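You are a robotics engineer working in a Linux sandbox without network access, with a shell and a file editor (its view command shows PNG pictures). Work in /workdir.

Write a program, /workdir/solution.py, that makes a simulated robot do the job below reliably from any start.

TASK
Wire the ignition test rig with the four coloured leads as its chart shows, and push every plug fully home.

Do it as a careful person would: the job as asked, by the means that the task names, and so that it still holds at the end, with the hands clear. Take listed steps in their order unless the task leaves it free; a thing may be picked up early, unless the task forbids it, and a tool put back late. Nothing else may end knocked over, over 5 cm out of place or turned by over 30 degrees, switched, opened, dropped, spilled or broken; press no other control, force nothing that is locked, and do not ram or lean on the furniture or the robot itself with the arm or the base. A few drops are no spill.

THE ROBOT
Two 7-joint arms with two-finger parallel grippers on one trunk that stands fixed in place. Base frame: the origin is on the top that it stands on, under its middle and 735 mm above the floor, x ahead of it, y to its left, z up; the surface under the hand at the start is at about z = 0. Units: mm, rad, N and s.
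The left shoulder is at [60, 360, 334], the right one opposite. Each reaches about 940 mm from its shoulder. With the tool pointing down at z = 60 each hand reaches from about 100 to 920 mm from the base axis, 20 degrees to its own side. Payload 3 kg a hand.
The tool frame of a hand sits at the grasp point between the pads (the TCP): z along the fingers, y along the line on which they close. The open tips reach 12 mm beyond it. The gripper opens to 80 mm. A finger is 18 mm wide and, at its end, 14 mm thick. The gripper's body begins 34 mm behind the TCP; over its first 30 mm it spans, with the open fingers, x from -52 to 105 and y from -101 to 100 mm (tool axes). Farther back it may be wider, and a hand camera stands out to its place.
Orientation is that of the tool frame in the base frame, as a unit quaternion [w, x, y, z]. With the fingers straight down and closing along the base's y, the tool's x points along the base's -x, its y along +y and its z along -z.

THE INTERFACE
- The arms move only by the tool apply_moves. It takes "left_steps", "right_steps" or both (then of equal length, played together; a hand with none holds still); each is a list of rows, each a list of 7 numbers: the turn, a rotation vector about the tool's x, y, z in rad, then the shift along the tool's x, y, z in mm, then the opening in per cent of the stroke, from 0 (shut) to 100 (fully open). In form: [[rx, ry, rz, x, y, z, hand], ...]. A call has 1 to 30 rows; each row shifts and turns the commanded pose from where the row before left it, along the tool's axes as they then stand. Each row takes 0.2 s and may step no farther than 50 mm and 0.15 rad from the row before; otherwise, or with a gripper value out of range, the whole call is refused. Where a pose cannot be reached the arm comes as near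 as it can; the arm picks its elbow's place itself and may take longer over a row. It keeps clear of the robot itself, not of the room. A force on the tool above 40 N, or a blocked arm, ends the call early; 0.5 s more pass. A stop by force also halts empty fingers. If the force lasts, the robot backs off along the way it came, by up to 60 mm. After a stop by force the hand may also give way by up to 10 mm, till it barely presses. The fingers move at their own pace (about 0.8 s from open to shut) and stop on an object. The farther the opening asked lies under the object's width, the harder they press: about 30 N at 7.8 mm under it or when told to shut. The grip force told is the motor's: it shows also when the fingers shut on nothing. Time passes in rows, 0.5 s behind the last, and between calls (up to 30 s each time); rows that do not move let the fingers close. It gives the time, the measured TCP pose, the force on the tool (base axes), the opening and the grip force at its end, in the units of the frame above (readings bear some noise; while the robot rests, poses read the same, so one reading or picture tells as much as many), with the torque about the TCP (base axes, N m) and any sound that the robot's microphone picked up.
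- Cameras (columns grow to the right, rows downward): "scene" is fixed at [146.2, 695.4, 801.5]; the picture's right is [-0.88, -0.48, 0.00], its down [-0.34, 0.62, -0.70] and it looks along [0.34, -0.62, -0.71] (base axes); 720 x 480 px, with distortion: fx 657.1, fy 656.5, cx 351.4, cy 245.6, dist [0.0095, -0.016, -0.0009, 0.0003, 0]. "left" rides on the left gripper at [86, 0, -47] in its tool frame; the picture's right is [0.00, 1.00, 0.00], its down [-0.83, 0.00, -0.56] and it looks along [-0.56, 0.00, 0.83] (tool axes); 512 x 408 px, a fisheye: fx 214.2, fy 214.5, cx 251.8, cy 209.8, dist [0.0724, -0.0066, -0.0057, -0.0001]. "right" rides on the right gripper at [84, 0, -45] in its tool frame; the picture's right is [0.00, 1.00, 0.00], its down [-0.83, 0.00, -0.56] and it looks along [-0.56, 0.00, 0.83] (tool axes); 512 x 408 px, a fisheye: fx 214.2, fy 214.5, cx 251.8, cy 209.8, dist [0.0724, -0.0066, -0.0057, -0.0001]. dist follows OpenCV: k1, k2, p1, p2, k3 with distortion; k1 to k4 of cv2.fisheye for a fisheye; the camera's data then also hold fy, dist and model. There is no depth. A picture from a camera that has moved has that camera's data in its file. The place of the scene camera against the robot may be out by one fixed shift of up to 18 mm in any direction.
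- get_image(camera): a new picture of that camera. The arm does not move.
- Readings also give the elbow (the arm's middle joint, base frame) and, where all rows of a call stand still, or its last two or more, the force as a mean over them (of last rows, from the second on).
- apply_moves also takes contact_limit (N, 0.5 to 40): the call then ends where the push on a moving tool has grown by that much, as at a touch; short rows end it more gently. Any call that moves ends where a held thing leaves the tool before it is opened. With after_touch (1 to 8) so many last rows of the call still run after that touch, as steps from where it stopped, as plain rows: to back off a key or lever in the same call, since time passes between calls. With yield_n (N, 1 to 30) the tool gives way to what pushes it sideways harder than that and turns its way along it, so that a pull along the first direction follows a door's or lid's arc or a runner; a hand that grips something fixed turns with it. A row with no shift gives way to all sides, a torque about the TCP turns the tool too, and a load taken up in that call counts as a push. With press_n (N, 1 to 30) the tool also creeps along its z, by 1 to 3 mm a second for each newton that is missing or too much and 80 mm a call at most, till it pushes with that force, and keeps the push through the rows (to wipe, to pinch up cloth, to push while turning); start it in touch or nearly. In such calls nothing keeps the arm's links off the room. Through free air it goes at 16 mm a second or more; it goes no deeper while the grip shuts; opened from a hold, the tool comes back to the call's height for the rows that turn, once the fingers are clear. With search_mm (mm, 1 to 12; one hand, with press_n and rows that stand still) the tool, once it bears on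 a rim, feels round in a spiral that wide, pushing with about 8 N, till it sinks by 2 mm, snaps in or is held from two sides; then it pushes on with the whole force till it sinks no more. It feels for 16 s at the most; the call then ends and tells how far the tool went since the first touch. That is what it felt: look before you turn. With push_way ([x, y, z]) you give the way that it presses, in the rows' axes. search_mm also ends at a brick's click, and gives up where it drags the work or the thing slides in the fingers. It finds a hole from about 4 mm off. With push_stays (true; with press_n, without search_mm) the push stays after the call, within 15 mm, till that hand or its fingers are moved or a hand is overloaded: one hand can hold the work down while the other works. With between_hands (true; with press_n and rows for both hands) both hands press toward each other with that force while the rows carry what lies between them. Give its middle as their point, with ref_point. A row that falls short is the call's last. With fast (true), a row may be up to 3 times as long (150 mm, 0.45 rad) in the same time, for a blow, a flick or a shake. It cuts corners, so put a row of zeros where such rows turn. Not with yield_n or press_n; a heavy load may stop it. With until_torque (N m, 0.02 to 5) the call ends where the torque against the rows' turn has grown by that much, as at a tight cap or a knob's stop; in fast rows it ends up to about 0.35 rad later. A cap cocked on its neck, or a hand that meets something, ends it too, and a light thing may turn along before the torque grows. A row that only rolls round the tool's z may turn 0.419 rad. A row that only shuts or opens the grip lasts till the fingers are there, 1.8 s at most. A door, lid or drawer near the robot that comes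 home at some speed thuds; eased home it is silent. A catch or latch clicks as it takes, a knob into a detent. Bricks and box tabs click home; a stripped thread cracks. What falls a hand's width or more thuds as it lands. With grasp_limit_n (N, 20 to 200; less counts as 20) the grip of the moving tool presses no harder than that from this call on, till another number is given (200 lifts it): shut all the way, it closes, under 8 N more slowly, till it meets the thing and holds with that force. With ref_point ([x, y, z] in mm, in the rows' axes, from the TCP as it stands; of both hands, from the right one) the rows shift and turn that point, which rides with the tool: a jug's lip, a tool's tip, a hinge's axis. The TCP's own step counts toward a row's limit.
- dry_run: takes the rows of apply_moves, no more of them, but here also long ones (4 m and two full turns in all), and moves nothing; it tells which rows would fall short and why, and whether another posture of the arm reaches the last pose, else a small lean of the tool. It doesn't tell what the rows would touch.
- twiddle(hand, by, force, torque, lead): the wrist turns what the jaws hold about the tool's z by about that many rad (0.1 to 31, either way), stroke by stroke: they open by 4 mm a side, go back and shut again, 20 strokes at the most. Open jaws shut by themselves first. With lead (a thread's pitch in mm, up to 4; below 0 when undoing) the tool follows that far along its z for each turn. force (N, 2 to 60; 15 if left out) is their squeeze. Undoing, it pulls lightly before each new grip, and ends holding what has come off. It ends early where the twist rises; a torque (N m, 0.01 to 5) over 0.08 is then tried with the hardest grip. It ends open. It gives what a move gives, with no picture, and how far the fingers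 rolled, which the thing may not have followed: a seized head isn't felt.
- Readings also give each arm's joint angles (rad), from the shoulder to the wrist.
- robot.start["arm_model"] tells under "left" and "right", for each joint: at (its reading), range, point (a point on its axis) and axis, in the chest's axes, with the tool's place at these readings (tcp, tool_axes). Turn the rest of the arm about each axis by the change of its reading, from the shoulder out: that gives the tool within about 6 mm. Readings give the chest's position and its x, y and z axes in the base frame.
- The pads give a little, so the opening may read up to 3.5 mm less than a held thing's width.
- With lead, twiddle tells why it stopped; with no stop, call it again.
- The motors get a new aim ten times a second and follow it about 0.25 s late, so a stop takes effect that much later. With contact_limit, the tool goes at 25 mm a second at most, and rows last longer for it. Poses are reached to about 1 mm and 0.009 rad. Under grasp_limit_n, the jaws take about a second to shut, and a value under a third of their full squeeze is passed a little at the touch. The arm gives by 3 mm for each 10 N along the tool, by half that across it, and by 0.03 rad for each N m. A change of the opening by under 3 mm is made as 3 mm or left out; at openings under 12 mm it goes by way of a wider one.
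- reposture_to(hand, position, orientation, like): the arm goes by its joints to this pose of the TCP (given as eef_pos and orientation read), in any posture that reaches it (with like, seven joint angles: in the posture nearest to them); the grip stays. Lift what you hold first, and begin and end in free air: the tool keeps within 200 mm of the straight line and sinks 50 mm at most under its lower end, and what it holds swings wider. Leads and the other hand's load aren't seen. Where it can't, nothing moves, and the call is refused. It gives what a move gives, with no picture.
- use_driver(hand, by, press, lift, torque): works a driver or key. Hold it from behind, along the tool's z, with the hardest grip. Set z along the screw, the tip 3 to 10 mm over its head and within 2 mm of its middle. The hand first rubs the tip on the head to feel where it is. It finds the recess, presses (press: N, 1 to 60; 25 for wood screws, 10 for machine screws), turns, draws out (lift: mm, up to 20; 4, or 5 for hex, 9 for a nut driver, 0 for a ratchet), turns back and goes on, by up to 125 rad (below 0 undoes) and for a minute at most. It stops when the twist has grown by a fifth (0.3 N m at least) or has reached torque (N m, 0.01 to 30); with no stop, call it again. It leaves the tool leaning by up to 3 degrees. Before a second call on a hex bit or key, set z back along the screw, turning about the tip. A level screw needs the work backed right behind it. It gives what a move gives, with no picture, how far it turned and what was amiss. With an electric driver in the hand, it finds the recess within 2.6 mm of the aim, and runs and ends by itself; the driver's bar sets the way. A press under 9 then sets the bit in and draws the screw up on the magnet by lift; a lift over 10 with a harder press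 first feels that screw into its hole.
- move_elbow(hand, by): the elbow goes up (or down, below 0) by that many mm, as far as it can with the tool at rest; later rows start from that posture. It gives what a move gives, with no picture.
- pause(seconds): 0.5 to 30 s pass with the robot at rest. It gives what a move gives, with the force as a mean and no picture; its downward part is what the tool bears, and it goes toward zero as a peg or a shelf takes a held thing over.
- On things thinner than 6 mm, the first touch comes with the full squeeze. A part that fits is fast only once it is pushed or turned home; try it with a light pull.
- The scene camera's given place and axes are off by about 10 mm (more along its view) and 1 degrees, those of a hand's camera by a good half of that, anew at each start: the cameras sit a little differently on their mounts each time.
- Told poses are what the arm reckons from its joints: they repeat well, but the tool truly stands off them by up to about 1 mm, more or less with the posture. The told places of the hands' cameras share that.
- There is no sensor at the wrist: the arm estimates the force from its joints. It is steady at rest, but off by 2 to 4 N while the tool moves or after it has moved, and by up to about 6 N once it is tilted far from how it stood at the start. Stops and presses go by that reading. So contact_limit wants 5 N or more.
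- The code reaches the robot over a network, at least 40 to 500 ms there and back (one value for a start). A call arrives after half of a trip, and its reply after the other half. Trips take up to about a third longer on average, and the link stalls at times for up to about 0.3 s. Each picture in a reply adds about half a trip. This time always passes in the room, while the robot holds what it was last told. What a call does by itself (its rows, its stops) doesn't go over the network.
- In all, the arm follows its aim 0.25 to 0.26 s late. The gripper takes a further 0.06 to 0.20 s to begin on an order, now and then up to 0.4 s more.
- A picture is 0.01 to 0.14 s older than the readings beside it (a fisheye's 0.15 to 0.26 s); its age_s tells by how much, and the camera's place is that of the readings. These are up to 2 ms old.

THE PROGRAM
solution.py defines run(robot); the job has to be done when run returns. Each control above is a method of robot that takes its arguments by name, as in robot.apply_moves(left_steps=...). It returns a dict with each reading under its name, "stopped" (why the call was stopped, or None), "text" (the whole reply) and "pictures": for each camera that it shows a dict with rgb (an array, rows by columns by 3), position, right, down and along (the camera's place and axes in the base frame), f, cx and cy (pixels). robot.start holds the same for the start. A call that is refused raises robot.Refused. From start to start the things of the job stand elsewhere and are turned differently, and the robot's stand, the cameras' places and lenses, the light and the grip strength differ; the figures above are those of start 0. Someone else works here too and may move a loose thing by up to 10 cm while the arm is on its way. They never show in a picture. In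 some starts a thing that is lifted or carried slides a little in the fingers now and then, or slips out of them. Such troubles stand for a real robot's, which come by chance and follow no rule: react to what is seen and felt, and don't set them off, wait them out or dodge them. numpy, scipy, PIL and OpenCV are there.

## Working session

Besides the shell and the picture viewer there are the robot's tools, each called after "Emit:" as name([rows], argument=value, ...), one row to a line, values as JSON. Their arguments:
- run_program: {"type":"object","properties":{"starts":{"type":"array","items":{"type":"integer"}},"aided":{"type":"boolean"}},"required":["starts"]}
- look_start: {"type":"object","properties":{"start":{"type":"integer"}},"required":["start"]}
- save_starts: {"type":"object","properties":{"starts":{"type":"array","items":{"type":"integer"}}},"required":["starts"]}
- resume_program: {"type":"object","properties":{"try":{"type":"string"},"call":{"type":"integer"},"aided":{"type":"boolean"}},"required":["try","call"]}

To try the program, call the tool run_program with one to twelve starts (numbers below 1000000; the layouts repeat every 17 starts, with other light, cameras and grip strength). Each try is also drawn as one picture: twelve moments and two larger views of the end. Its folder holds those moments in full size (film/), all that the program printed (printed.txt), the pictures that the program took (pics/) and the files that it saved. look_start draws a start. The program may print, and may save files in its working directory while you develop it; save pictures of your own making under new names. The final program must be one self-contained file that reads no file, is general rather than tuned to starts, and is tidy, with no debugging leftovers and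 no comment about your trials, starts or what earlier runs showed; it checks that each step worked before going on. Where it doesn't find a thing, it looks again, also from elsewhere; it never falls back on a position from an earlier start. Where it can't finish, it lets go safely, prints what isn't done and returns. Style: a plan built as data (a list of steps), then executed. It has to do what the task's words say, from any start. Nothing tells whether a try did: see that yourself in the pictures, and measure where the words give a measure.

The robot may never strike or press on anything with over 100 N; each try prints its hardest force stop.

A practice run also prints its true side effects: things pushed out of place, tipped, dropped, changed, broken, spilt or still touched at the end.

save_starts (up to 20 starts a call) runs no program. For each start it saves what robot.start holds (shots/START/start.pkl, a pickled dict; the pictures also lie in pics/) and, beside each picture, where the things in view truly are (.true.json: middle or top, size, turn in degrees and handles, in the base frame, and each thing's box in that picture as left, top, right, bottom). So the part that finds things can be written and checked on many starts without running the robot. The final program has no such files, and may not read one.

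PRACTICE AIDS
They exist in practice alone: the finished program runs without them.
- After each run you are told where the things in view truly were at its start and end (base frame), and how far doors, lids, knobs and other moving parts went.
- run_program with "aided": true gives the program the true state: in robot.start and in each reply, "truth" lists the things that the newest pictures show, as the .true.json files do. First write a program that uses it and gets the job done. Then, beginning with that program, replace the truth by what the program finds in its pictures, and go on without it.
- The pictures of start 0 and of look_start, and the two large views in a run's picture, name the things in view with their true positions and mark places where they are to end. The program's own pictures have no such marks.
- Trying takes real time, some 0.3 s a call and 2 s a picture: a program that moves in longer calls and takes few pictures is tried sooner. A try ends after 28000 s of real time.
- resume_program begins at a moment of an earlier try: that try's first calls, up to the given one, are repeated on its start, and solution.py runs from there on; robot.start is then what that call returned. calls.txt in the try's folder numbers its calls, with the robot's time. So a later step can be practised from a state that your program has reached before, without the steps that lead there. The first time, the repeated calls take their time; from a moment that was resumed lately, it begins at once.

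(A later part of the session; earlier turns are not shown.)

View /workdir/pics/z.png

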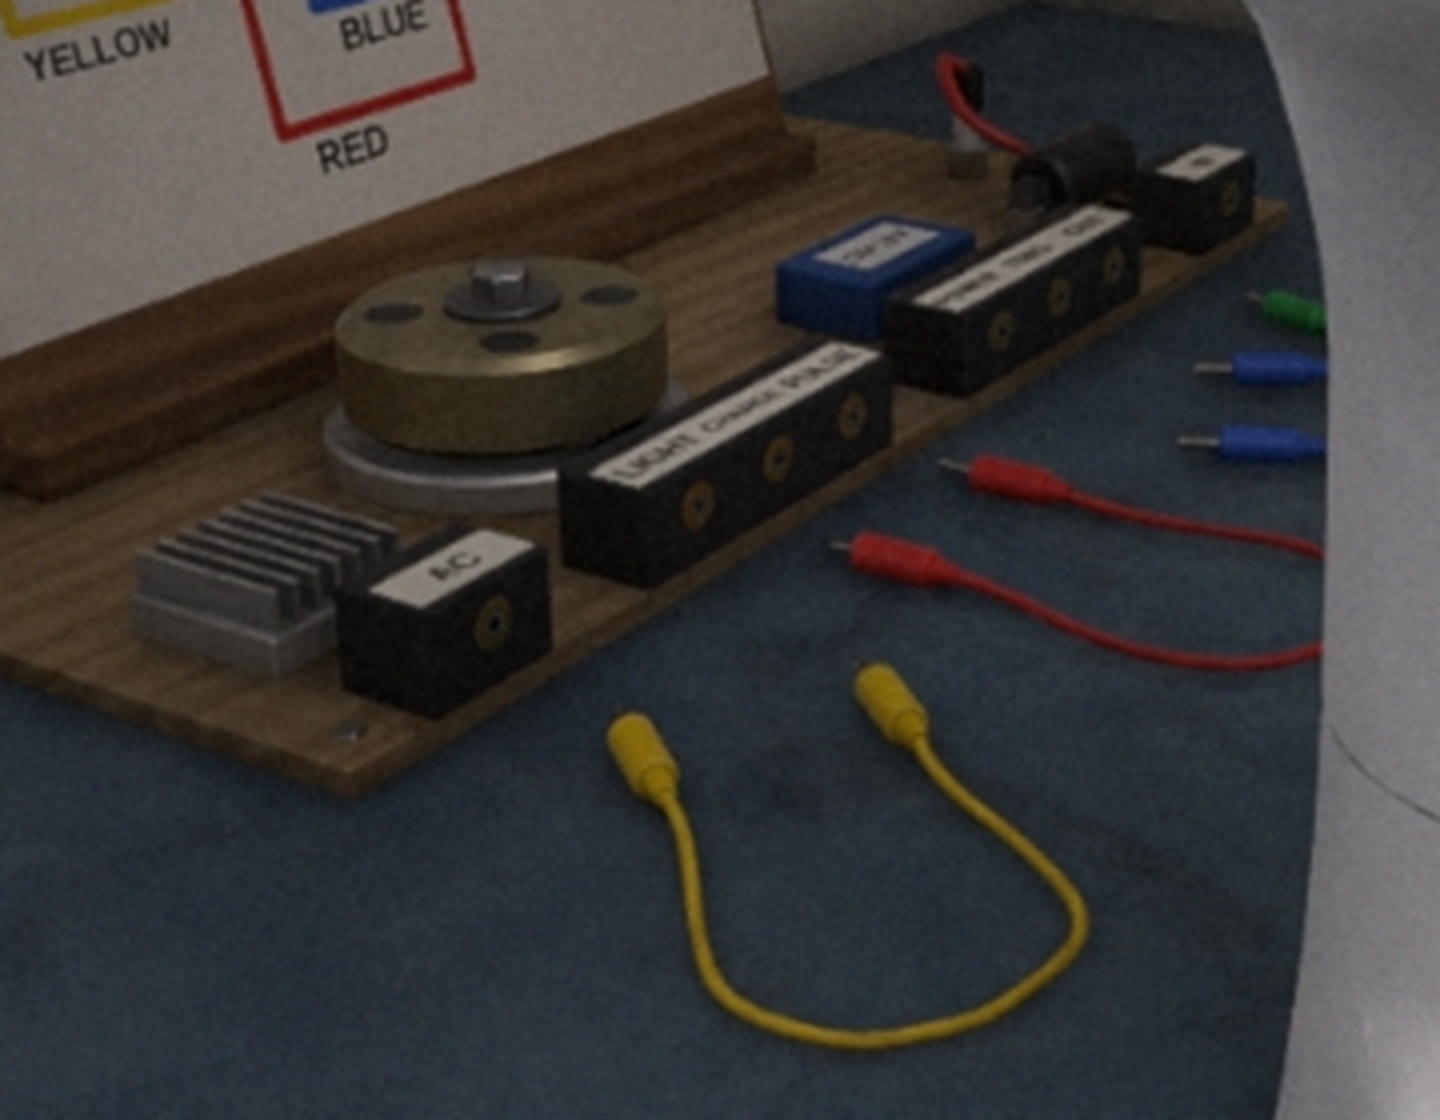

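View /workdir/pics/m3.png

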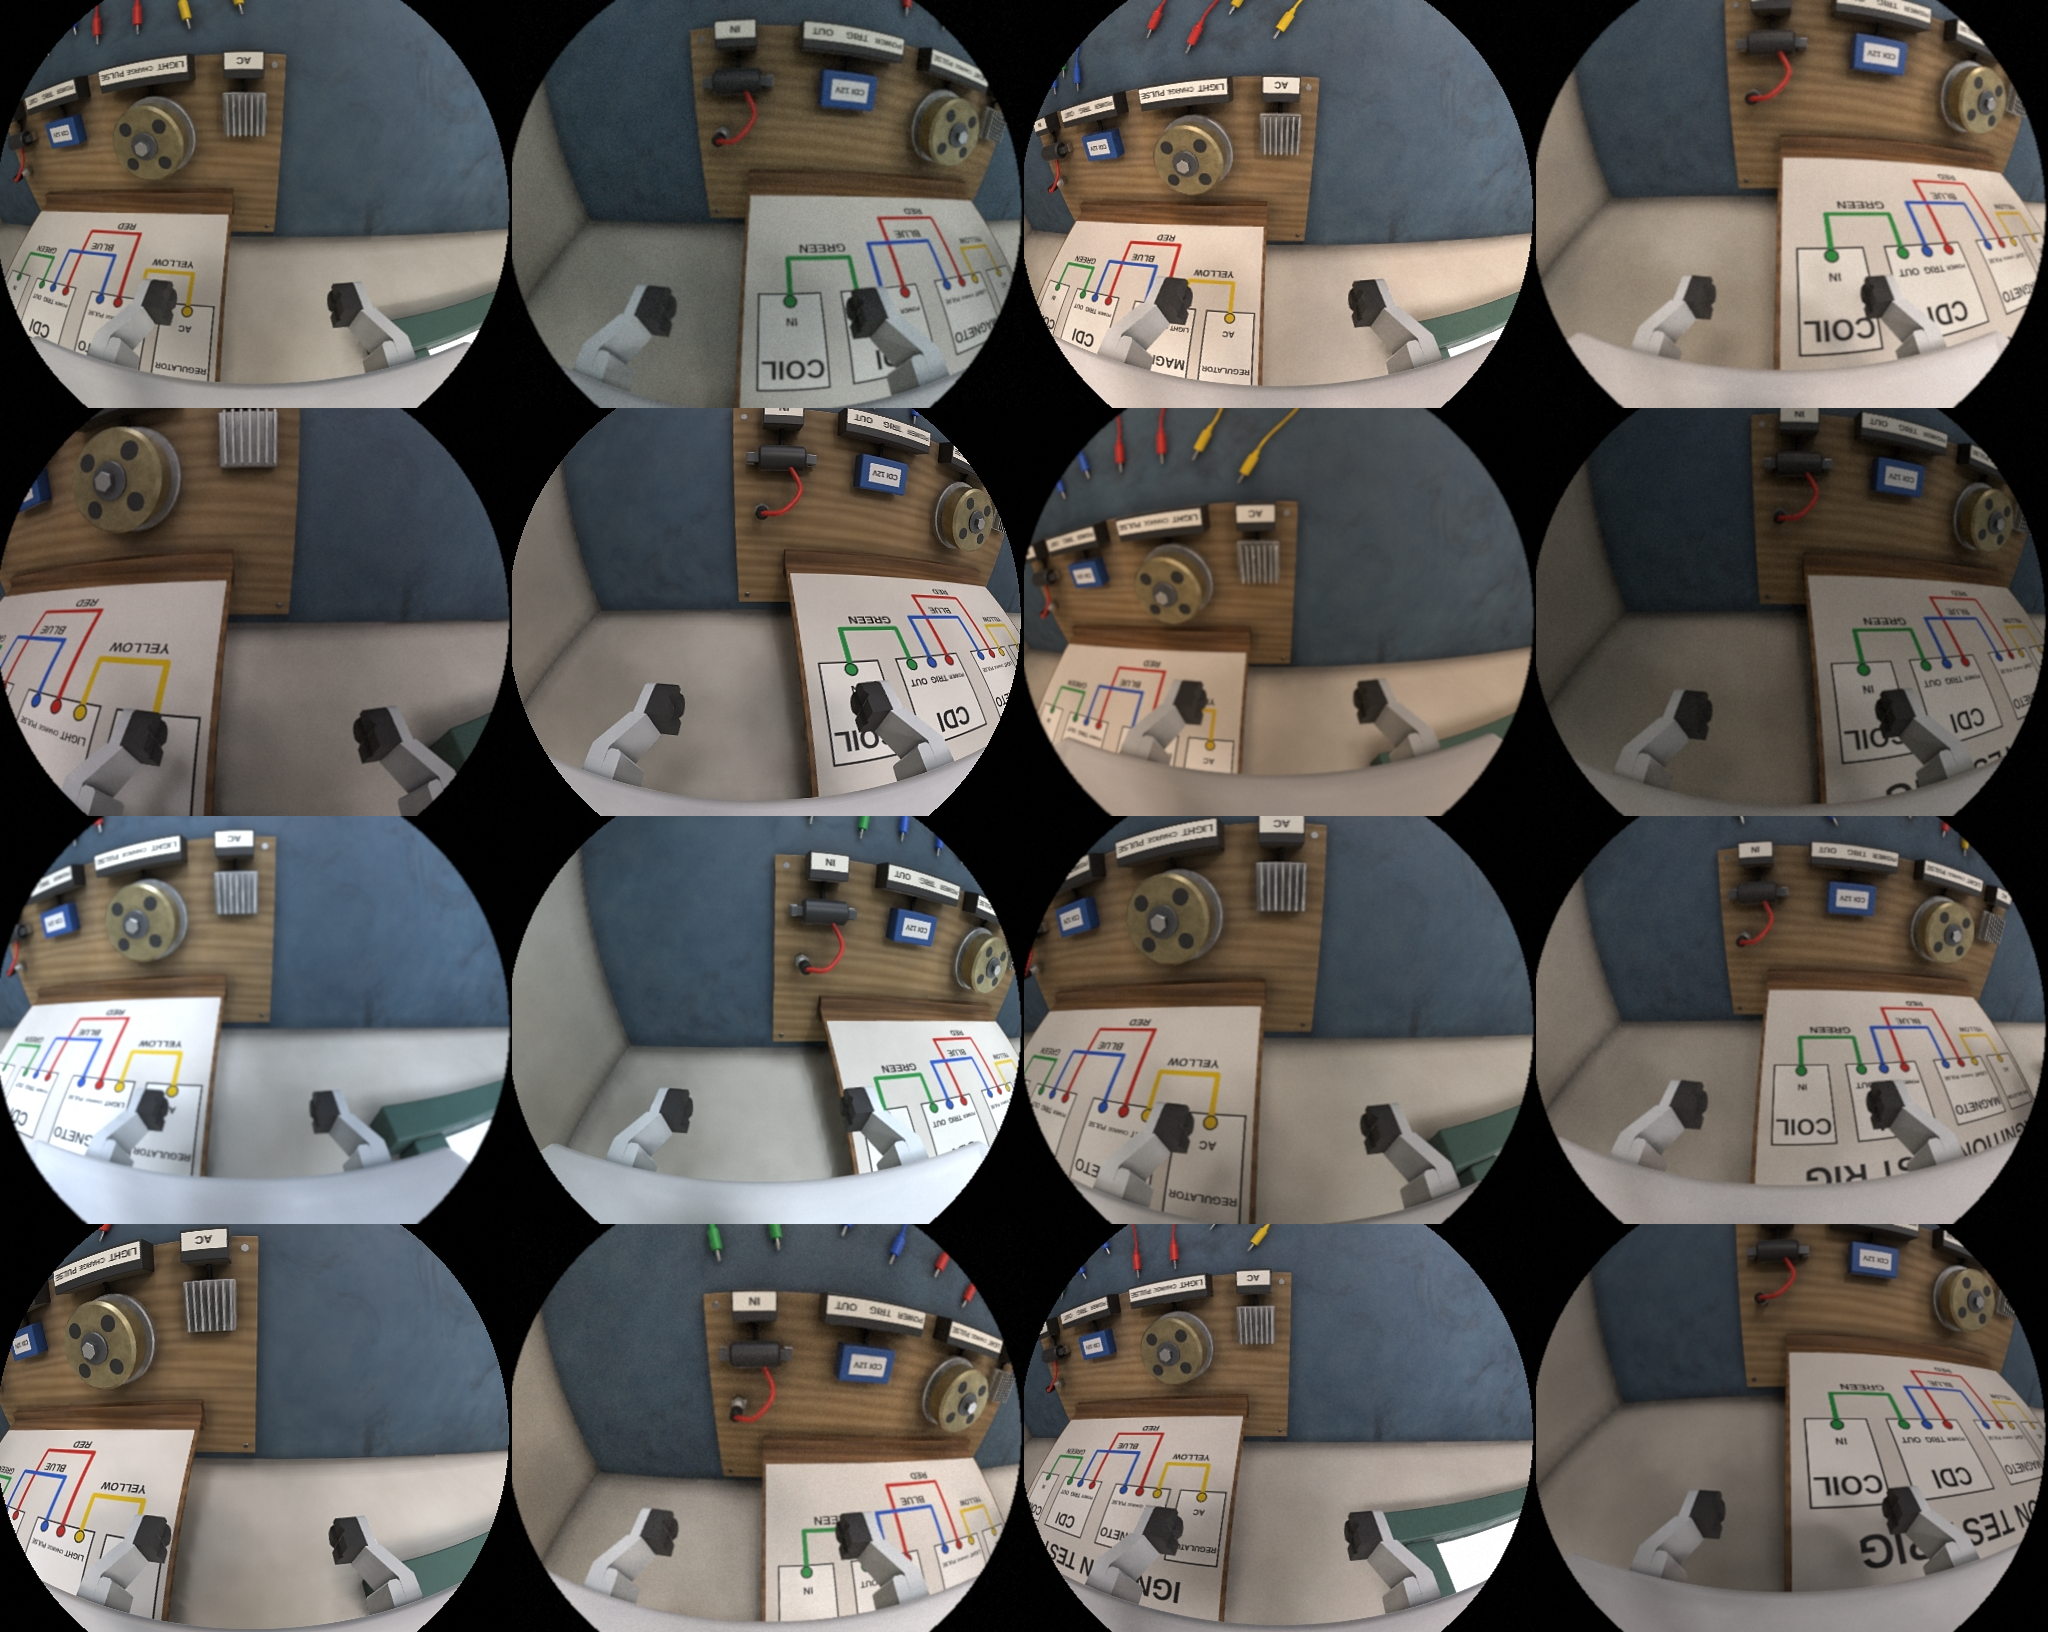

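```bash
mkdir -p /workdir/dev; cd /workdir; cat > dev/base.py <<'EOF'
import pickle, time
import numpy as np
from scipy.spatial.transform import Rotation as Rot

DOWN = np.diag([-1.0, 1.0, -1.0])
def quat_R(q): return Rot.from_quat([q[1], q[2], q[3], q[0]]).as_matrix()
def ori(yaw=0.0, pitch=0.0, roll=0.0):
    """yaw about base z; pitch>0 tips the fingers forward"""
    return Rot.from_euler('z', yaw, degrees=True).as_matrix() @ Rot.from_euler('x', roll, degrees=True).as_matrix() @ Rot.from_euler('y', -pitch, degrees=True).as_matrix() @ DOWN

class X:
    def __init__(s, robot):
        s.r = robot; s.last = robot.start; s.grip = {'left': 100.0, 'right': 100.0}; s.log = []
    def pose(s, h):
        return np.array(s.last[h + '_eef_pos'], float), quat_R(s.last[h + '_orientation'])
    def rows(s, h, p1, R1, step=40.0, turn=0.13):
        p0, R0 = s.pose(h)
        rv = Rot.from_matrix(R0.T @ R1).as_rotvec()
        n = int(max(1, np.ceil(np.linalg.norm(p1 - p0) / step), np.ceil(np.linalg.norm(rv) / turn)))
        out = []; R = R0
        for i in range(n):
            out.append([*map(float, rv / n), *map(float, R.T @ (p1 - p0) / n), s.grip[h]])
            R = R @ Rot.from_rotvec(rv / n).as_matrix()
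        return out
    def go(s, h, p, R=None, grip=None, step=40.0, still=0, **kw):
        if grip is not None: s.grip[h] = float(grip)
        p = np.array(p, float)
        if R is None: R = s.pose(h)[1]
        rows = s.rows(h, p, R, step) + [[0] * 6 + [s.grip[h]]] * still
        t = time.time()
        for i in range(0, len(rows), 30):
            s.last = s.r.apply_moves(**{h + '_steps': rows[i:i + 30]}, **kw)
            if s.last['stopped']: break
        q, Rq = s.pose(h)
        print(f"go {h} {np.round(p,1)} err {np.round(q-p,2)} rot {np.round(Rot.from_matrix(R.T@Rq).as_rotvec(),4)} F {s.last[h+'_contact_force']} w {s.last[h+'_grip_width']} g {s.last[h+'_finger_force']} t {s.last['time_s']} stop {s.last['stopped']} pics {list(s.last.get('pictures',{}))} rt {time.time()-t:.1f}")
        return s.last
    def snap(s, cam, tag=''):
        r = s.r.get_image(camera=cam)
        d = dict(r); d['cam'] = cam; d['tag'] = tag; d['read'] = {k: v for k, v in s.last.items() if k not in ('pictures', 'arm_model')}
        s.log.append(d)
        return r
    def save(s, name='log.pkl'):
        pickle.dump(s.log, open(name, 'wb'))
EOF
cat dev/base.py > solution.py; cat >> solution.py <<'EOF'

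def run(robot):
    x = X(robot)
    x.go('right', [400, -400, 250], ori())
    print(x.last['text'], list(x.last))
    x.go('left', [380, 100, 250], ori())
    r = x.snap('left', 'a'); print(r['text'], list(r))
    x.go('left', [380, 0, 250], ori(), still=2); x.snap('left', 'b')
    x.go('left', [330, 0, 250], ori(0, 25), still=2); x.snap('left', 'c')
    for y in (240, 120, 0, -100, -200):
        x.go('left', [370, y, 90], ori(), still=2); x.snap('left', 'row')
        x.go('left', [370, y, 45], ori(), still=2); x.snap('left', 'row')
        x.go('left', [370, y, 90], ori(), still=2)
    for y, yaw, pitch, roll in ((100, 40, 0, 0), (100, -40, 0, 0), (100, 0, 20, 0), (100, 0, -20, 0), (100, 0, 0, 20), (100, 0, 0, -20), (-100, 40, 0, 0), (-100, -40, 0, 0)):
        x.go('left', [390, y, 110], ori(yaw, pitch, roll), still=2); x.snap('left', 'cal')
    x.snap('scene')
    x.go('left', [380, 300, 250], ori())
    x.save()
EOF
```

```text
(no output)
```

Emit:
run_program(starts=[0], aided=true)

```text
start 0: the program ran to its end; ended at 56 s after 50 calls; force stops 0; side effects: none; picture: runs/002_start0/film.png
truly, at the start (base frame, mm): yellow patch lead middle [265.0, 231.0, 3.0]; yellow plug middle [354.0, 280.0, 6.0], turned -82.0 degrees; yellow plug middle [364.0, 209.0, 6.0], turned -82.0 degrees; red patch lead middle [214.0, 106.0, 4.0]; red plug middle [313.0, 139.0, 6.0], turned -94.0 degrees; red plug middle [305.0, 66.0, 6.0], turned -89.0 degrees; blue patch lead middle [223.0, 10.0, 4.0]; blue plug middle [322.0, 2.0, 6.0], turned -114.0 degrees; blue plug middle [297.0, -62.0, 6.0], turned -115.0 degrees; green patch lead middle [210.0, -132.0, 3.0]; green plug middle [311.0, -125.0, 6.0], turned -107.0 degrees; green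 plug middle [291.0, -194.0, 6.0], turned -107.0 degrees
truly, at the end (base frame, mm): yellow patch lead middle [265.0, 231.0, 3.0]; yellow plug middle [354.0, 280.0, 6.0], turned -82.0 degrees; yellow plug middle [364.0, 209.0, 6.0], turned -82.0 degrees; red patch lead middle [214.0, 106.0, 4.0]; red plug middle [313.0, 139.0, 6.0], turned -94.0 degrees; red plug middle [305.0, 66.0, 6.0], turned -89.0 degrees; blue patch lead middle [223.0, 10.0, 4.0]; blue plug middle [322.0, 2.0, 6.0], turned -114.0 degrees; blue plug middle [297.0, -62.0, 6.0], turned -115.0 degrees; green patch lead middle [210.0, -132.0, 3.0]; green plug middle [311.0, -125.0, 6.0], turned -107.0 degrees; green plug middle [291.0, -194.0, 6.0], turned -107.0 degrees
0.   0.  90.] err [-0.5 -0.   0.2] rot [0.004 0.002 0.002] F [0.1, 0.2, -2.2] w 80.0 g 0.0 t 20.0 stop None pics [] rt 2.5
go left [370.   0.  45.] err [ 0.1  0.2 -0.7] rot [-0.002 -0.006  0.002] F [-0.2, -0.2, -1.9] w 80.0 g 0.1 t 21.5 stop None pics [] rt 0.9
go left [370.   0.  90.] err [-0.6  0.2  0.8] rot [0.002 0.004 0.   ] F [-0.7, -0.7, -2.3] w 80.0 g 0.0 t 23.0 stop None pics [] rt 0.9
go left [ 370. -100.   90.] err [ 0.3 -0.2 -0.5] rot [-0.004 -0.004  0.   ] F [-1.8, 0.7, -1.9] w 80.0 g 0.0 t 24.8 stop None pics [] rt 1.1
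go left [ 370. -100.   45.] err [-0.2 -0.5  0.7] rot [0.004 0.002 0.   ] F [-0.7, -0.5, -2.3] w 80.0 g 0.0 t 26.3 stop None pics [] rt 0.9
go left [ 370. -100.   90.] err [-0.1  0.4 -0.4] rot [0.002 0.002 0.   ] F [-0.6, -0.4, -2.1] w 80.0 g 0.1 t 27.8 stop None pics [] rt 0.8
go left [ 370. -200.   90.] err [ 0.  -0.8 -0.5] rot [-0.002 -0.004 -0.002] F [-0.7, -0.5, -1.7] w 80.0 g 0.1 t 29.4 stop None pics [] rt 0.9
go left [ 370. -200.   45.] err [0.2 0.8 0. ] rot [-0.004 -0.002  0.008] F [-0.9, -0.8, -1.0] w 80.0 g 0.1 t 30.9 stop None pics [] rt 0.9
go left [ 370. -200.   90.] err [-0.4  0.2  0. ] rot [ 0.002  0.004 -0.004] F [0.0, -0.6, -2.4] w 80.0 g 0.2 t 32.4 stop None pics [] rt 1.0
go left [390. 100. 110.] err [0.1 0.5 0.1] rot [ 0.0005  0.0044 -0.0042] F [-0.7, -1.5, -3.0] w 80.0 g 0.1 t 35.0 stop None pics [] rt 1.7
go left [390. 100. 110.] err [-0.1 -0.1 -0.3] rot [-0.0051 -0.0024  0.0061] F [-1.6, 0.8, -2.7] w 80.0 g 0.1 t 38.3 stop None pics [] rt 1.9
go left [390. 100. 110.] err [ 0.9 -0.3 -0.2] rot [ 0.0016 -0.0006 -0.0023] F [-1.4, 0.5, -2.9] w 80.0 g 0.1 t 40.8 stop None pics [] rt 1.4
go left [390. 100. 110.] err [-0.7  0.3  0.9] rot [-0.0043  0.0026  0.0013] F [-0.6, 0.0, -2.6] w 80.0 g 0.1 t 43.2 stop None pics [] rt 1.3
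go left [390. 100. 110.] err [ 1.   0.1 -0.4] rot [ 0.0033 -0.0009 -0.0063] F [-0.2, -1.5, -1.8] w 80.0 g 0.0 t 45.1 stop None pics [] rt 1.1
go left [390. 100. 110.] err [-0.9  0.1 -0.1] rot [-0.0033  0.0016 -0.0023] F [-1.6, 0.1, -3.0] w 80.0 g 0.0 t 47.4 stop None pics [] rt 1.2
go left [ 390. -100.  110.] err [-1.2 -0.5  0.1] rot [0.0019 0.0007 0.0021] F [-0.5, -0.2, -2.1] w 80.0 g 0.1 t 49.7 stop None pics [] rt 1.3
go left [ 390. -100.  110.] err [0.3 0.5 0.2] rot [-0.0007 -0.0019 -0.0021] F [-1.2, -0.7, -2.3] w 80.0 g 0.1 t 53.0 stop None pics [] rt 1.8
go left [380. 300. 250.] err [1.1 0.  0.2] rot [0.002 0.002 0.004] F [0.2, -0.2, -2.6] w 80.0 g 0.0 t 56.0 stop None pics [] rt 1.6
```

```bash
cd /workdir; ls runs/002_start0 runs/002_start0/pics | head -30; head -c 3500 runs/002_start0/printed.txt; head -5 runs/002_start0/calls.txt; python3 -c "
import pickle,numpy as np
from PIL import Image
L=pickle.load(open('runs/002_start0/log.pkl','rb'))
W=Image.new('RGB',(512*3,408*3))
for k,i in enumerate([0,1,2,3,4,5,6,7,8]):
    W.paste(Image.fromarray(L[i]['pictures']['left']['rgb'][::-1,::-1]),(512*(k%3),408*(k//3)))
W.save('pics/m.png')
print({k:v for k,v in L[0]['pictures']['left'].items() if k!='rgb'})
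"
```

```text
runs/002_start0:
calls.txt
film
film.png
log.pkl
pics
printed.txt
solution.py

runs/002_start0/pics:
000_left.json
000_left.png
000_right.json
000_right.png
000_scene.json
000_scene.png
003_left.json
003_left.png
006_left.json
006_left.png
008_left.json
008_left.png
010_left.json
010_left.png
013_left.json
013_left.png
016_left.json
016_left.png
018_left.json
018_left.png
go right [ 400. -400.  250.] err [-0.7  0.  -0.2] rot [-0.002 -0.004 -0.002] F [1.3, 0.5, -0.5] w 80.0 g 0.0 t 2.0 stop None pics [] rt 1.2
time_s: 2.0
left_eef_pos: [581.6, 368.2, 307.4]
left_orientation: [0.001, 0.003, 1.0, 0.002]
left_contact_force: [0.2, -0.9, 0.5]
left_moment: [0.06, 0.04, -0.03]
left_grip_width: 80.0
left_finger_force: 0.0
left_joint angles: [-0.021, -0.051, 0.005, 2.197, -0.003, 0.993, -0.019]
left_elbow: [125.9, 361.1, 653.9]
right_eef_pos: [399.3, -400.0, 249.8]
right_orientation: [0.002, -0.001, 1.0, 0.001]
right_contact_force: [1.3, 0.5, -0.5]
right_moment: [0.06, 0.29, -0.02]
right_grip_width: 80.0
right_finger_force: 0.0
right_joint angles: [-0.023, -0.536, -0.103, 2.826, -0.066, 0.848, -0.07]
right_elbow: [-31.0, -365.8, 648.0]
right joints allow a turn about the tool's z of: [2.967, -4.363]
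chest position: [0.0, 0.0, 333.9]
chest axes: [[1.0, -0.0001, 0.0], [0.0001, 1.0, 0.0], [0.0, 0.0, 1.0]] ['stopped', 'text', 'time_s', 'left_eef_pos', 'left_orientation', 'left_contact_force', 'left_moment', 'left_grip_width', 'left_finger_force', 'left_joint angles', 'left_elbow', 'right_eef_pos', 'right_orientation', 'right_contact_force', 'right_moment', 'right_grip_width', 'right_finger_force', 'right_joint angles', 'right_elbow', "right joints allow a turn about the tool's z of", 'chest position', 'chest axes', 'truth', 'pictures']
go left [380. 100. 250.] err [-0.2 -0.1  0.1] rot [-0.004  0.     0.004] F [0.5, 0.3, -0.2] w 80.0 g 0.1 t 4.4 stop None pics [] rt 1.3
taken ['stopped', 'text', 'taken', 'truth', 'pictures']
go left [380.   0. 250.] err [0.  0.3 0.5] rot [ 0.004 -0.002 -0.006] F [-1.9, 0.6, -1.1] w 80.0 g 0.0 t 6.2 stop None pics [] rt 1.0
go left [330.   0. 250.] err [0.2 0.1 0.2] rot [-0.0015  0.0007  0.0024] F [-1.8, 0.8, -3.0] w 80.0 g 0.0 t 8.1 stop None pics [] rt 1.0
go left [370. 240.  90.] err [ 0.1  0.1 -0.8] rot [0.004 0.002 0.002] F [-0.9, -0.7, -1.8] w 80.0 g 0.1 t 10.8 stop None pics [] rt 1.6
go left [370. 240.  45.] err [ 0.   0.  -0.4] rot [-0.002 -0.004  0.002] F [-0.8, -1.5, -1.4] w 80.0 g 0.0 t 12.3 stop None pics [] rt 0.8
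go left [370. 240.  90.] err [ 0.2 -0.5  0.5] rot [0.002 0.004 0.   ] F [-1.0, -0.5, -2.7] w 80.0 g 0.0 t 13.8 stop None pics [] rt 0.8
go left [370. 120.  90.] err [ 0.3  0.  -0.6] rot [ 0.002  0.    -0.002] F [-1.3, 0.0, -2.9] w 80.0 g 0.0 t 15.4 stop None pics [] rt 0.9
go left [370. 120.  45.] err [ 0.3  0.5 -0.2] rot [-0.004 -0.004 -0.002] F [-0.5, 0.1, -1.3] w 80.0 g 0.1 t 16.9 stop None pics [] rt 0.8
go left [370. 120.  90.] err [ 0.2 -0.4  0.8] rot [-0.002  0.004 -0.004] F [-1.9, -1.0, -3.5] w 80.0 g 0.1 t 18.4 stop None pics [] rt 0.8
go left [370.   0.  90.] err [-0.5 -0.   0.2] rot [0.004 0.002 0.002] F [0.1, 0.2, -2.2] w 80.0 g 0.0 t 20.0 stop None pics [] rt 2.5
go left [370.   0.  45.] err [ 0.1  0.2 -0.7] rot [-0.002 -0.006  0.002] F [-0.2, -0.2, -1.9] w 80.0 g 0.1 t 21.5 stop None pics [] rt 0.9
go left [370.   0.  90.] err [-0.6  0.2  0.8] rot [0.002 0.004 0.   ] F [-0.7, -0.7, -2.3] w 80.0 g 0.0 t 23.0 stop None pics [] rt 0.9
go left [ 370. -100.   90.] err [ 0.3 -0.2 -0.5] rot [-0.004 -0.004  0.   ] F [-1.8, 0.7, -1.9] w 80.0 g 0.0 t 24.8 stop None pics [] rt 1.1
go left [ 370. -100.   45.] err [-0.2 -0.5  0.7] rot [0.004 0.002 0.   ] F [-0.7, -0.5, -2.3] w 80.0 g 0.0 t 26.3 stop None pics [] rt 0.9
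go left [ 370. -100.   90.] err [-0.1  0.4 -0.4] rot [0.002 0.002 0.   ] F [-0.6, -0.4, -2.1] w 80.0 g 0.1 t 27.8 stop None pics [] rt 0.8
go lef1 2.0 s apply_moves
2 4.4 s apply_moves
3 4.5 s get_image
4 6.2 s apply_moves
5 6.2 s get_image
{'position': array([293.7, 100.5, 297.4]), 'right': array([0.0041, 1.    , 0.0032]), 'down': array([ 0.8267, -0.0053,  0.5628]), 'along': array([ 5.628e-01,  2.000e-04, -8.267e-01]), 'f': 214.2, 'cx': 251.8, 'cy': 209.8, 'fy': 214.5, 'dist': array([ 0.0724, -0.0066, -0.0057, -0.0001]), 'model': 'fisheye', 'age_s': 0.176}
```

View /workdir/pics/m.png

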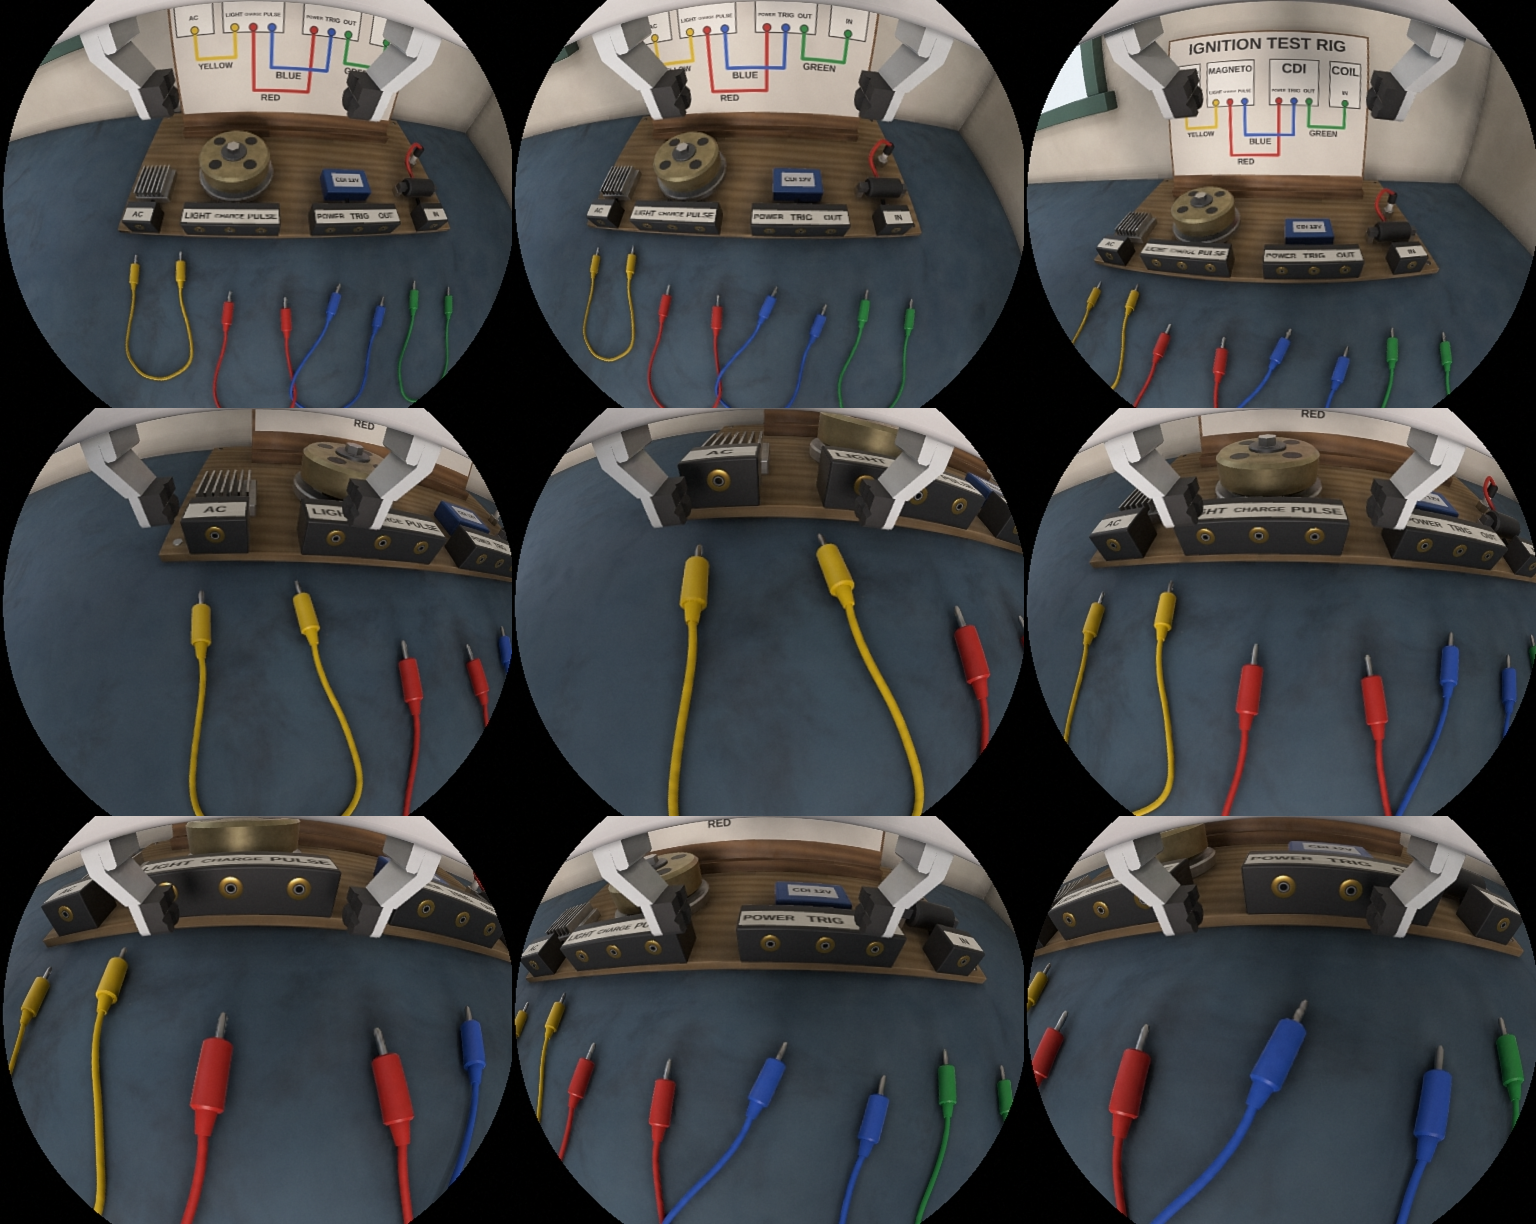

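```bash
cd /workdir; python3 -c "
import pickle,numpy as np
from PIL import Image
L=pickle.load(open('runs/002_start0/log.pkl','rb'))
W=Image.new('RGB',(1500,1000))
a=Image.fromarray(L[6]['pictures']['left']['rgb'][::-1,::-1])
W.paste(a.crop((200,30,350,130)).resize((900,600),Image.BICUBIC),(0,0))
W.paste(a.crop((170,185,250,335)).resize((480,900),Image.BICUBIC),(950,0))
a=Image.fromarray(L[1]['pictures']['left']['rgb'][::-1,::-1])
W.paste(a.crop((60,180,260,270)).resize((900,400),Image.BICUBIC),(0,600))
W.save('pics/m.png')
W=Image.new('RGB',(512*4,408*2))
for k,i in enumerate(range(13,21)):
    W.paste(Image.fromarray(L[i]['pictures']['left']['rgb'][::-1,::-1]),(512*(k%4),408*(k//4)))
W.save('pics/m2.png')
"
```

```text
(no output)
```

View /workdir/pics/m.png

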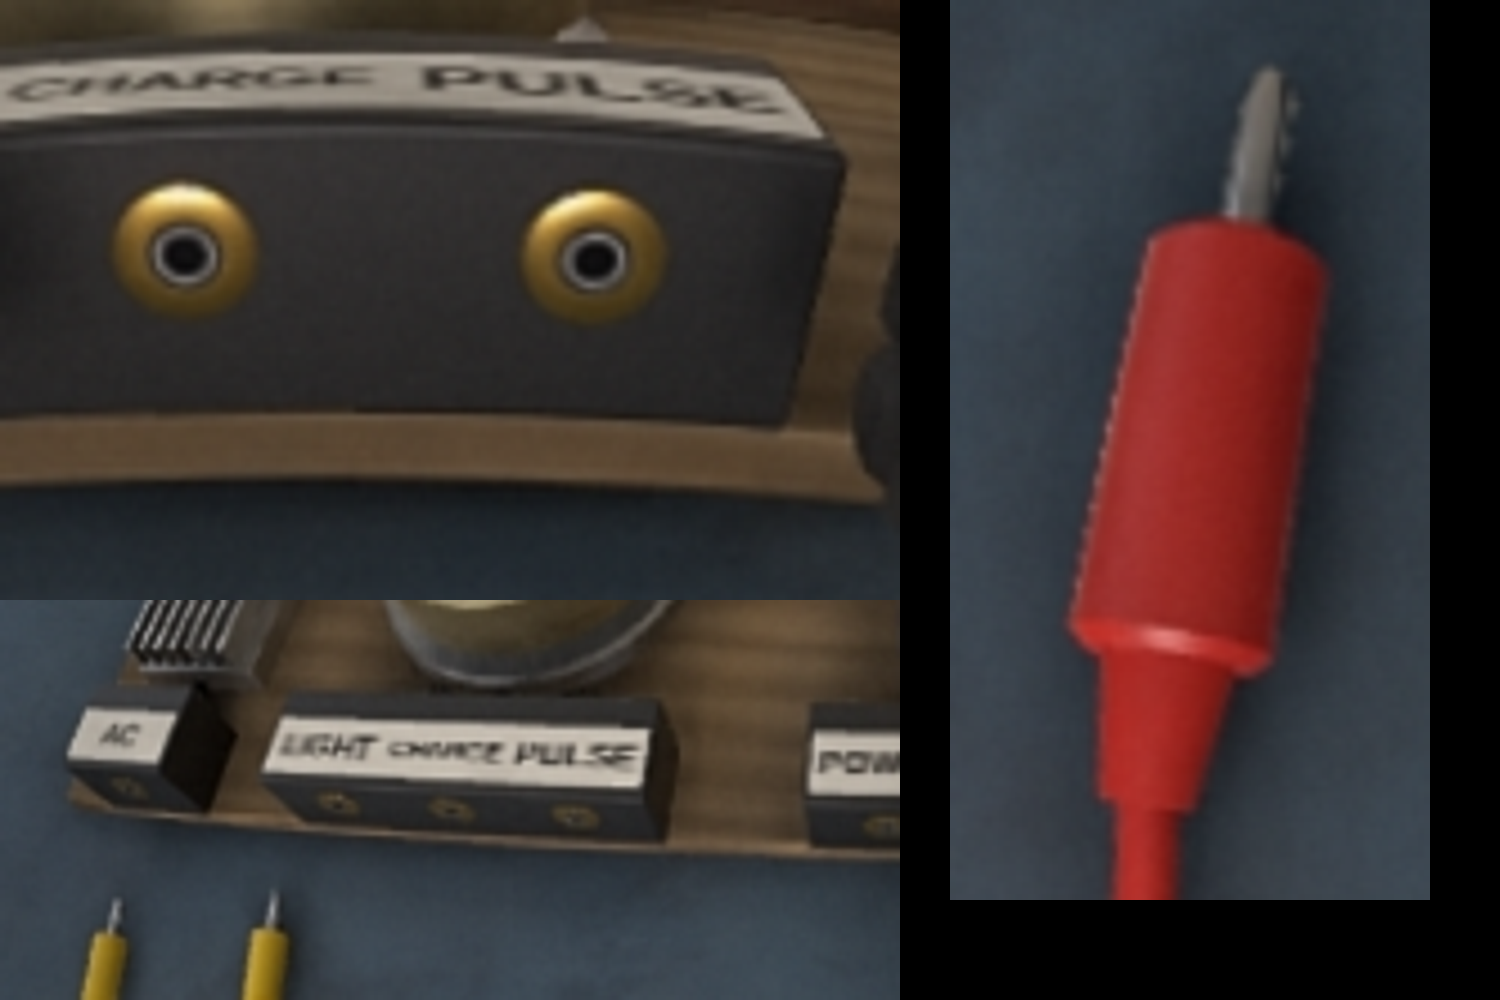

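View /workdir/pics/m2.png

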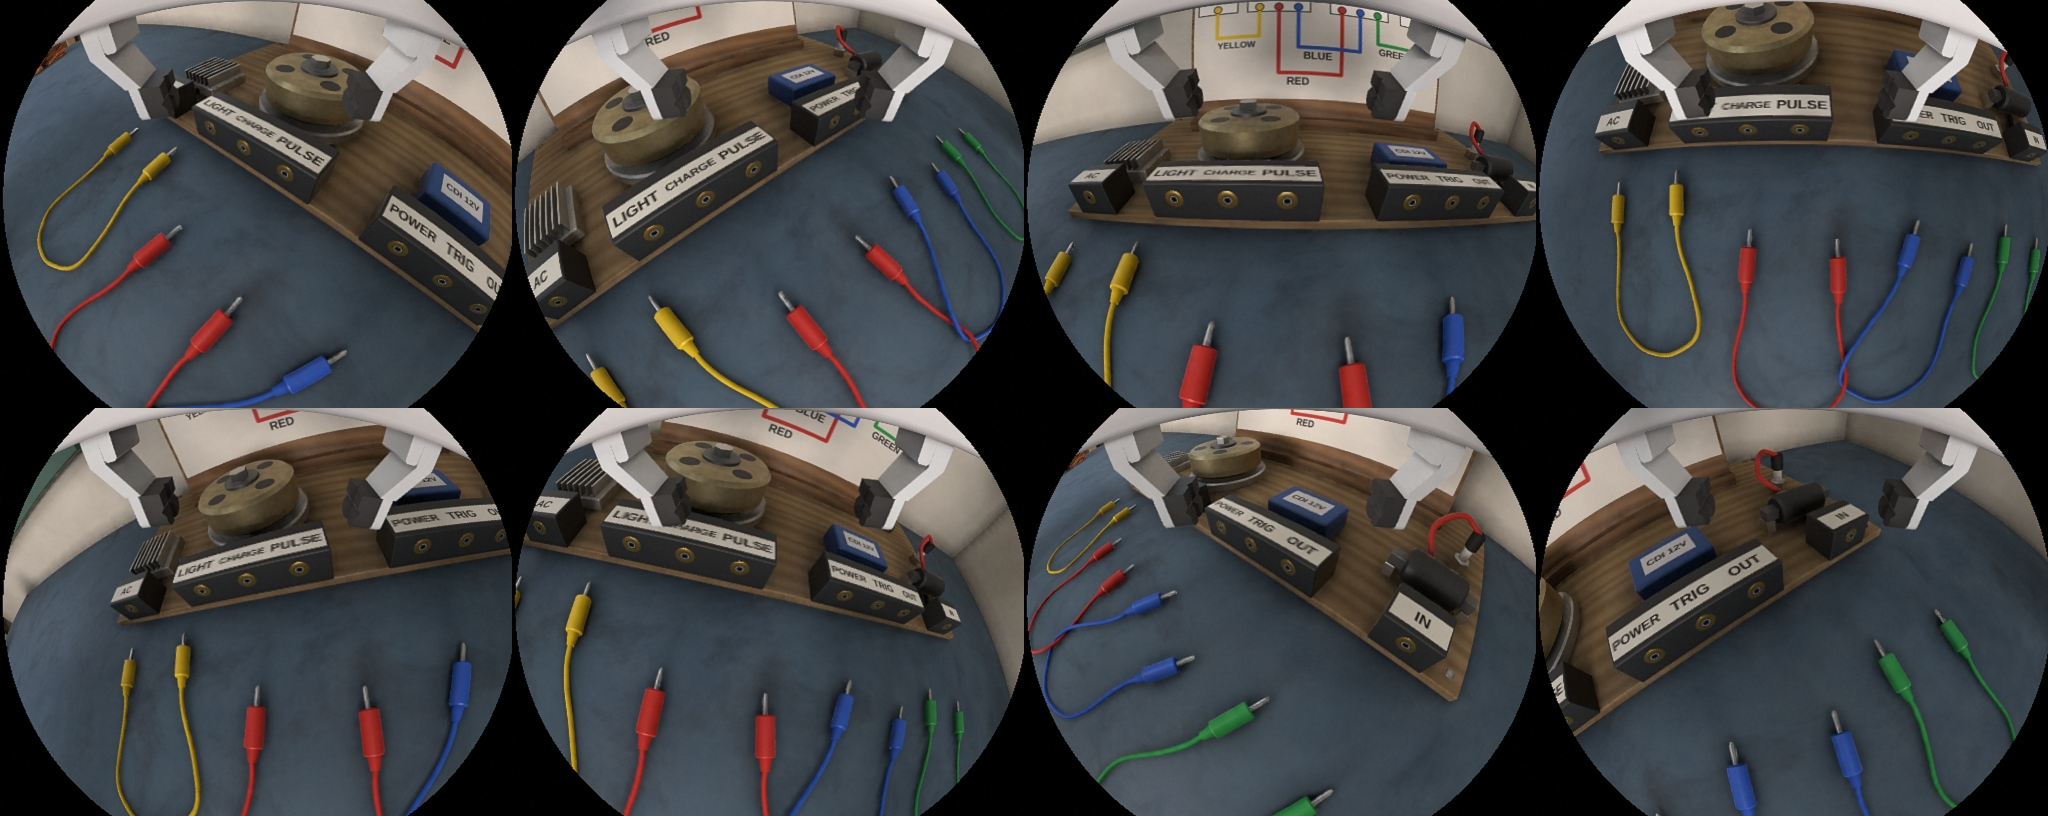

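```bash
cd /workdir; cat > dev/geo.py <<'EOF'
import numpy as np, cv2, pickle
from scipy.spatial.transform import Rotation as Rot
from scipy.optimize import least_squares
class Cam:
    def __init__(s,p,corr=np.zeros(6)):
        s.p=p; s.rgb=p['rgb']
        R=np.c_[p['right'],p['down'],p['along']]; u,_,v=np.linalg.svd(R); s.R0=u@v; s.t0=np.array(p['position'],float)
        s.set(corr)
    def set(s,corr):
        s.t=s.t0+s.R0@corr[:3]; s.R=s.R0@Rot.from_rotvec(corr[3:6]).as_matrix(); return s
    def proj(s,P):
        p=s.p; c=(np.asarray(P,float)-s.t)@s.R
        r=np.hypot(c[...,0],c[...,1])+1e-9; th=np.arctan2(r,c[...,2]); k=p['dist']; t2=th*th
        d=th*(1+t2*(k[0]+t2*(k[1]+t2*(k[2]+t2*k[3]))))/r
        return np.stack([p['f']*d*c[...,0]+p['cx'],p['fy']*d*c[...,1]+p['cy']],-1)
    def ray(s,uv):
        p=s.p; uv=np.asarray(uv,float); x=(uv[...,0]-p['cx'])/p['f']; y=(uv[...,1]-p['cy'])/p['fy']; r=np.hypot(x,y)+1e-9; th=r.copy(); k=p['dist']
        for _ in range(12):
            t2=th*th; th=r/(1+t2*(k[0]+t2*(k[1]+t2*(k[2]+t2*k[3]))))
        return np.stack([np.sin(th)*x/r,np.sin(th)*y/r,np.cos(th)],-1)@s.R.T
    def plane(s,o,a,b,na,nb,res):
        A,B=np.meshgrid(np.arange(na)*res,np.arange(nb)*res)
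        uv=s.proj(np.asarray(o)+A[...,None]*a+B[...,None]*b).astype(np.float32)
        return cv2.remap(s.rgb,uv[...,0],uv[...,1],cv2.INTER_CUBIC)
def tri(cams,uvs):
    A=np.zeros((3,3));b=np.zeros(3)
    for c,u in zip(cams,uvs):
        d=c.ray(u); M=np.eye(3)-np.outer(d,d); A+=M; b+=M@c.t
    return np.linalg.solve(A,b)
EOF
cat > dev/ba0.py <<'EOF'
import sys; sys.path.insert(0,'dev')
from geo import *
from PIL import Image
L=pickle.load(open('runs/002_start0/log.pkl','rb'))
C=[Cam(l['pictures']['left']) for l in L if l['cam']=='left']
f=lambda x,y:(511-x,407-y)
print('charge',tri([C[6],C[5],C[15]],[f(231,72),f(234,127),f(203,199)]))
print('pulse',tri([C[6],C[5],C[15]],[f(299,73),f(290,128),f(263,201)]))
print('light',tri([C[5],C[15]],[f(181,128),f(150,199)]))
print('ac',tri([C[3],C[4]],[f(214,127),f(206,73)]))
print('power',tri([C[7],C[8]],[f(258,128),f(259,71)]))
print('trig',tri([C[7],C[8]],[f(313,130),f(326,74)]))
EOF
python3 dev/ba0.py
```

```text
charge [413.14910217 139.06088409  38.32331579]
pulse [412.19295738  97.50997366  38.03151089]
light [412.73971176 180.32305436  39.09876772]
ac [417.861549   274.86606717  35.91583253]
power [414.70852335   1.31552665  37.07482   ]
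trig [412.57667941 -40.10897393  37.90033464]
```

```bash
cd /workdir; cat > dev/ba1.py <<'EOF'
import sys; sys.path.insert(0,'dev')
from geo import *
from PIL import Image
L=pickle.load(open('runs/002_start0/log.pkl','rb'))
C=[Cam(l['pictures']['left']) for l in L if l['cam']=='left']
ims=[]
for i in [0,2,3,4,5,6,7,8,9,10,11,12,15,19]:
    ims.append(C[i].plane([413,330,60],np.array([0,-1,0]),np.array([0,0,-1]),1700,140,1/3))
Image.fromarray(np.vstack(ims)).save('pics/m.png')
EOF
python3 dev/ba1.py
```

```text
(no output)
```

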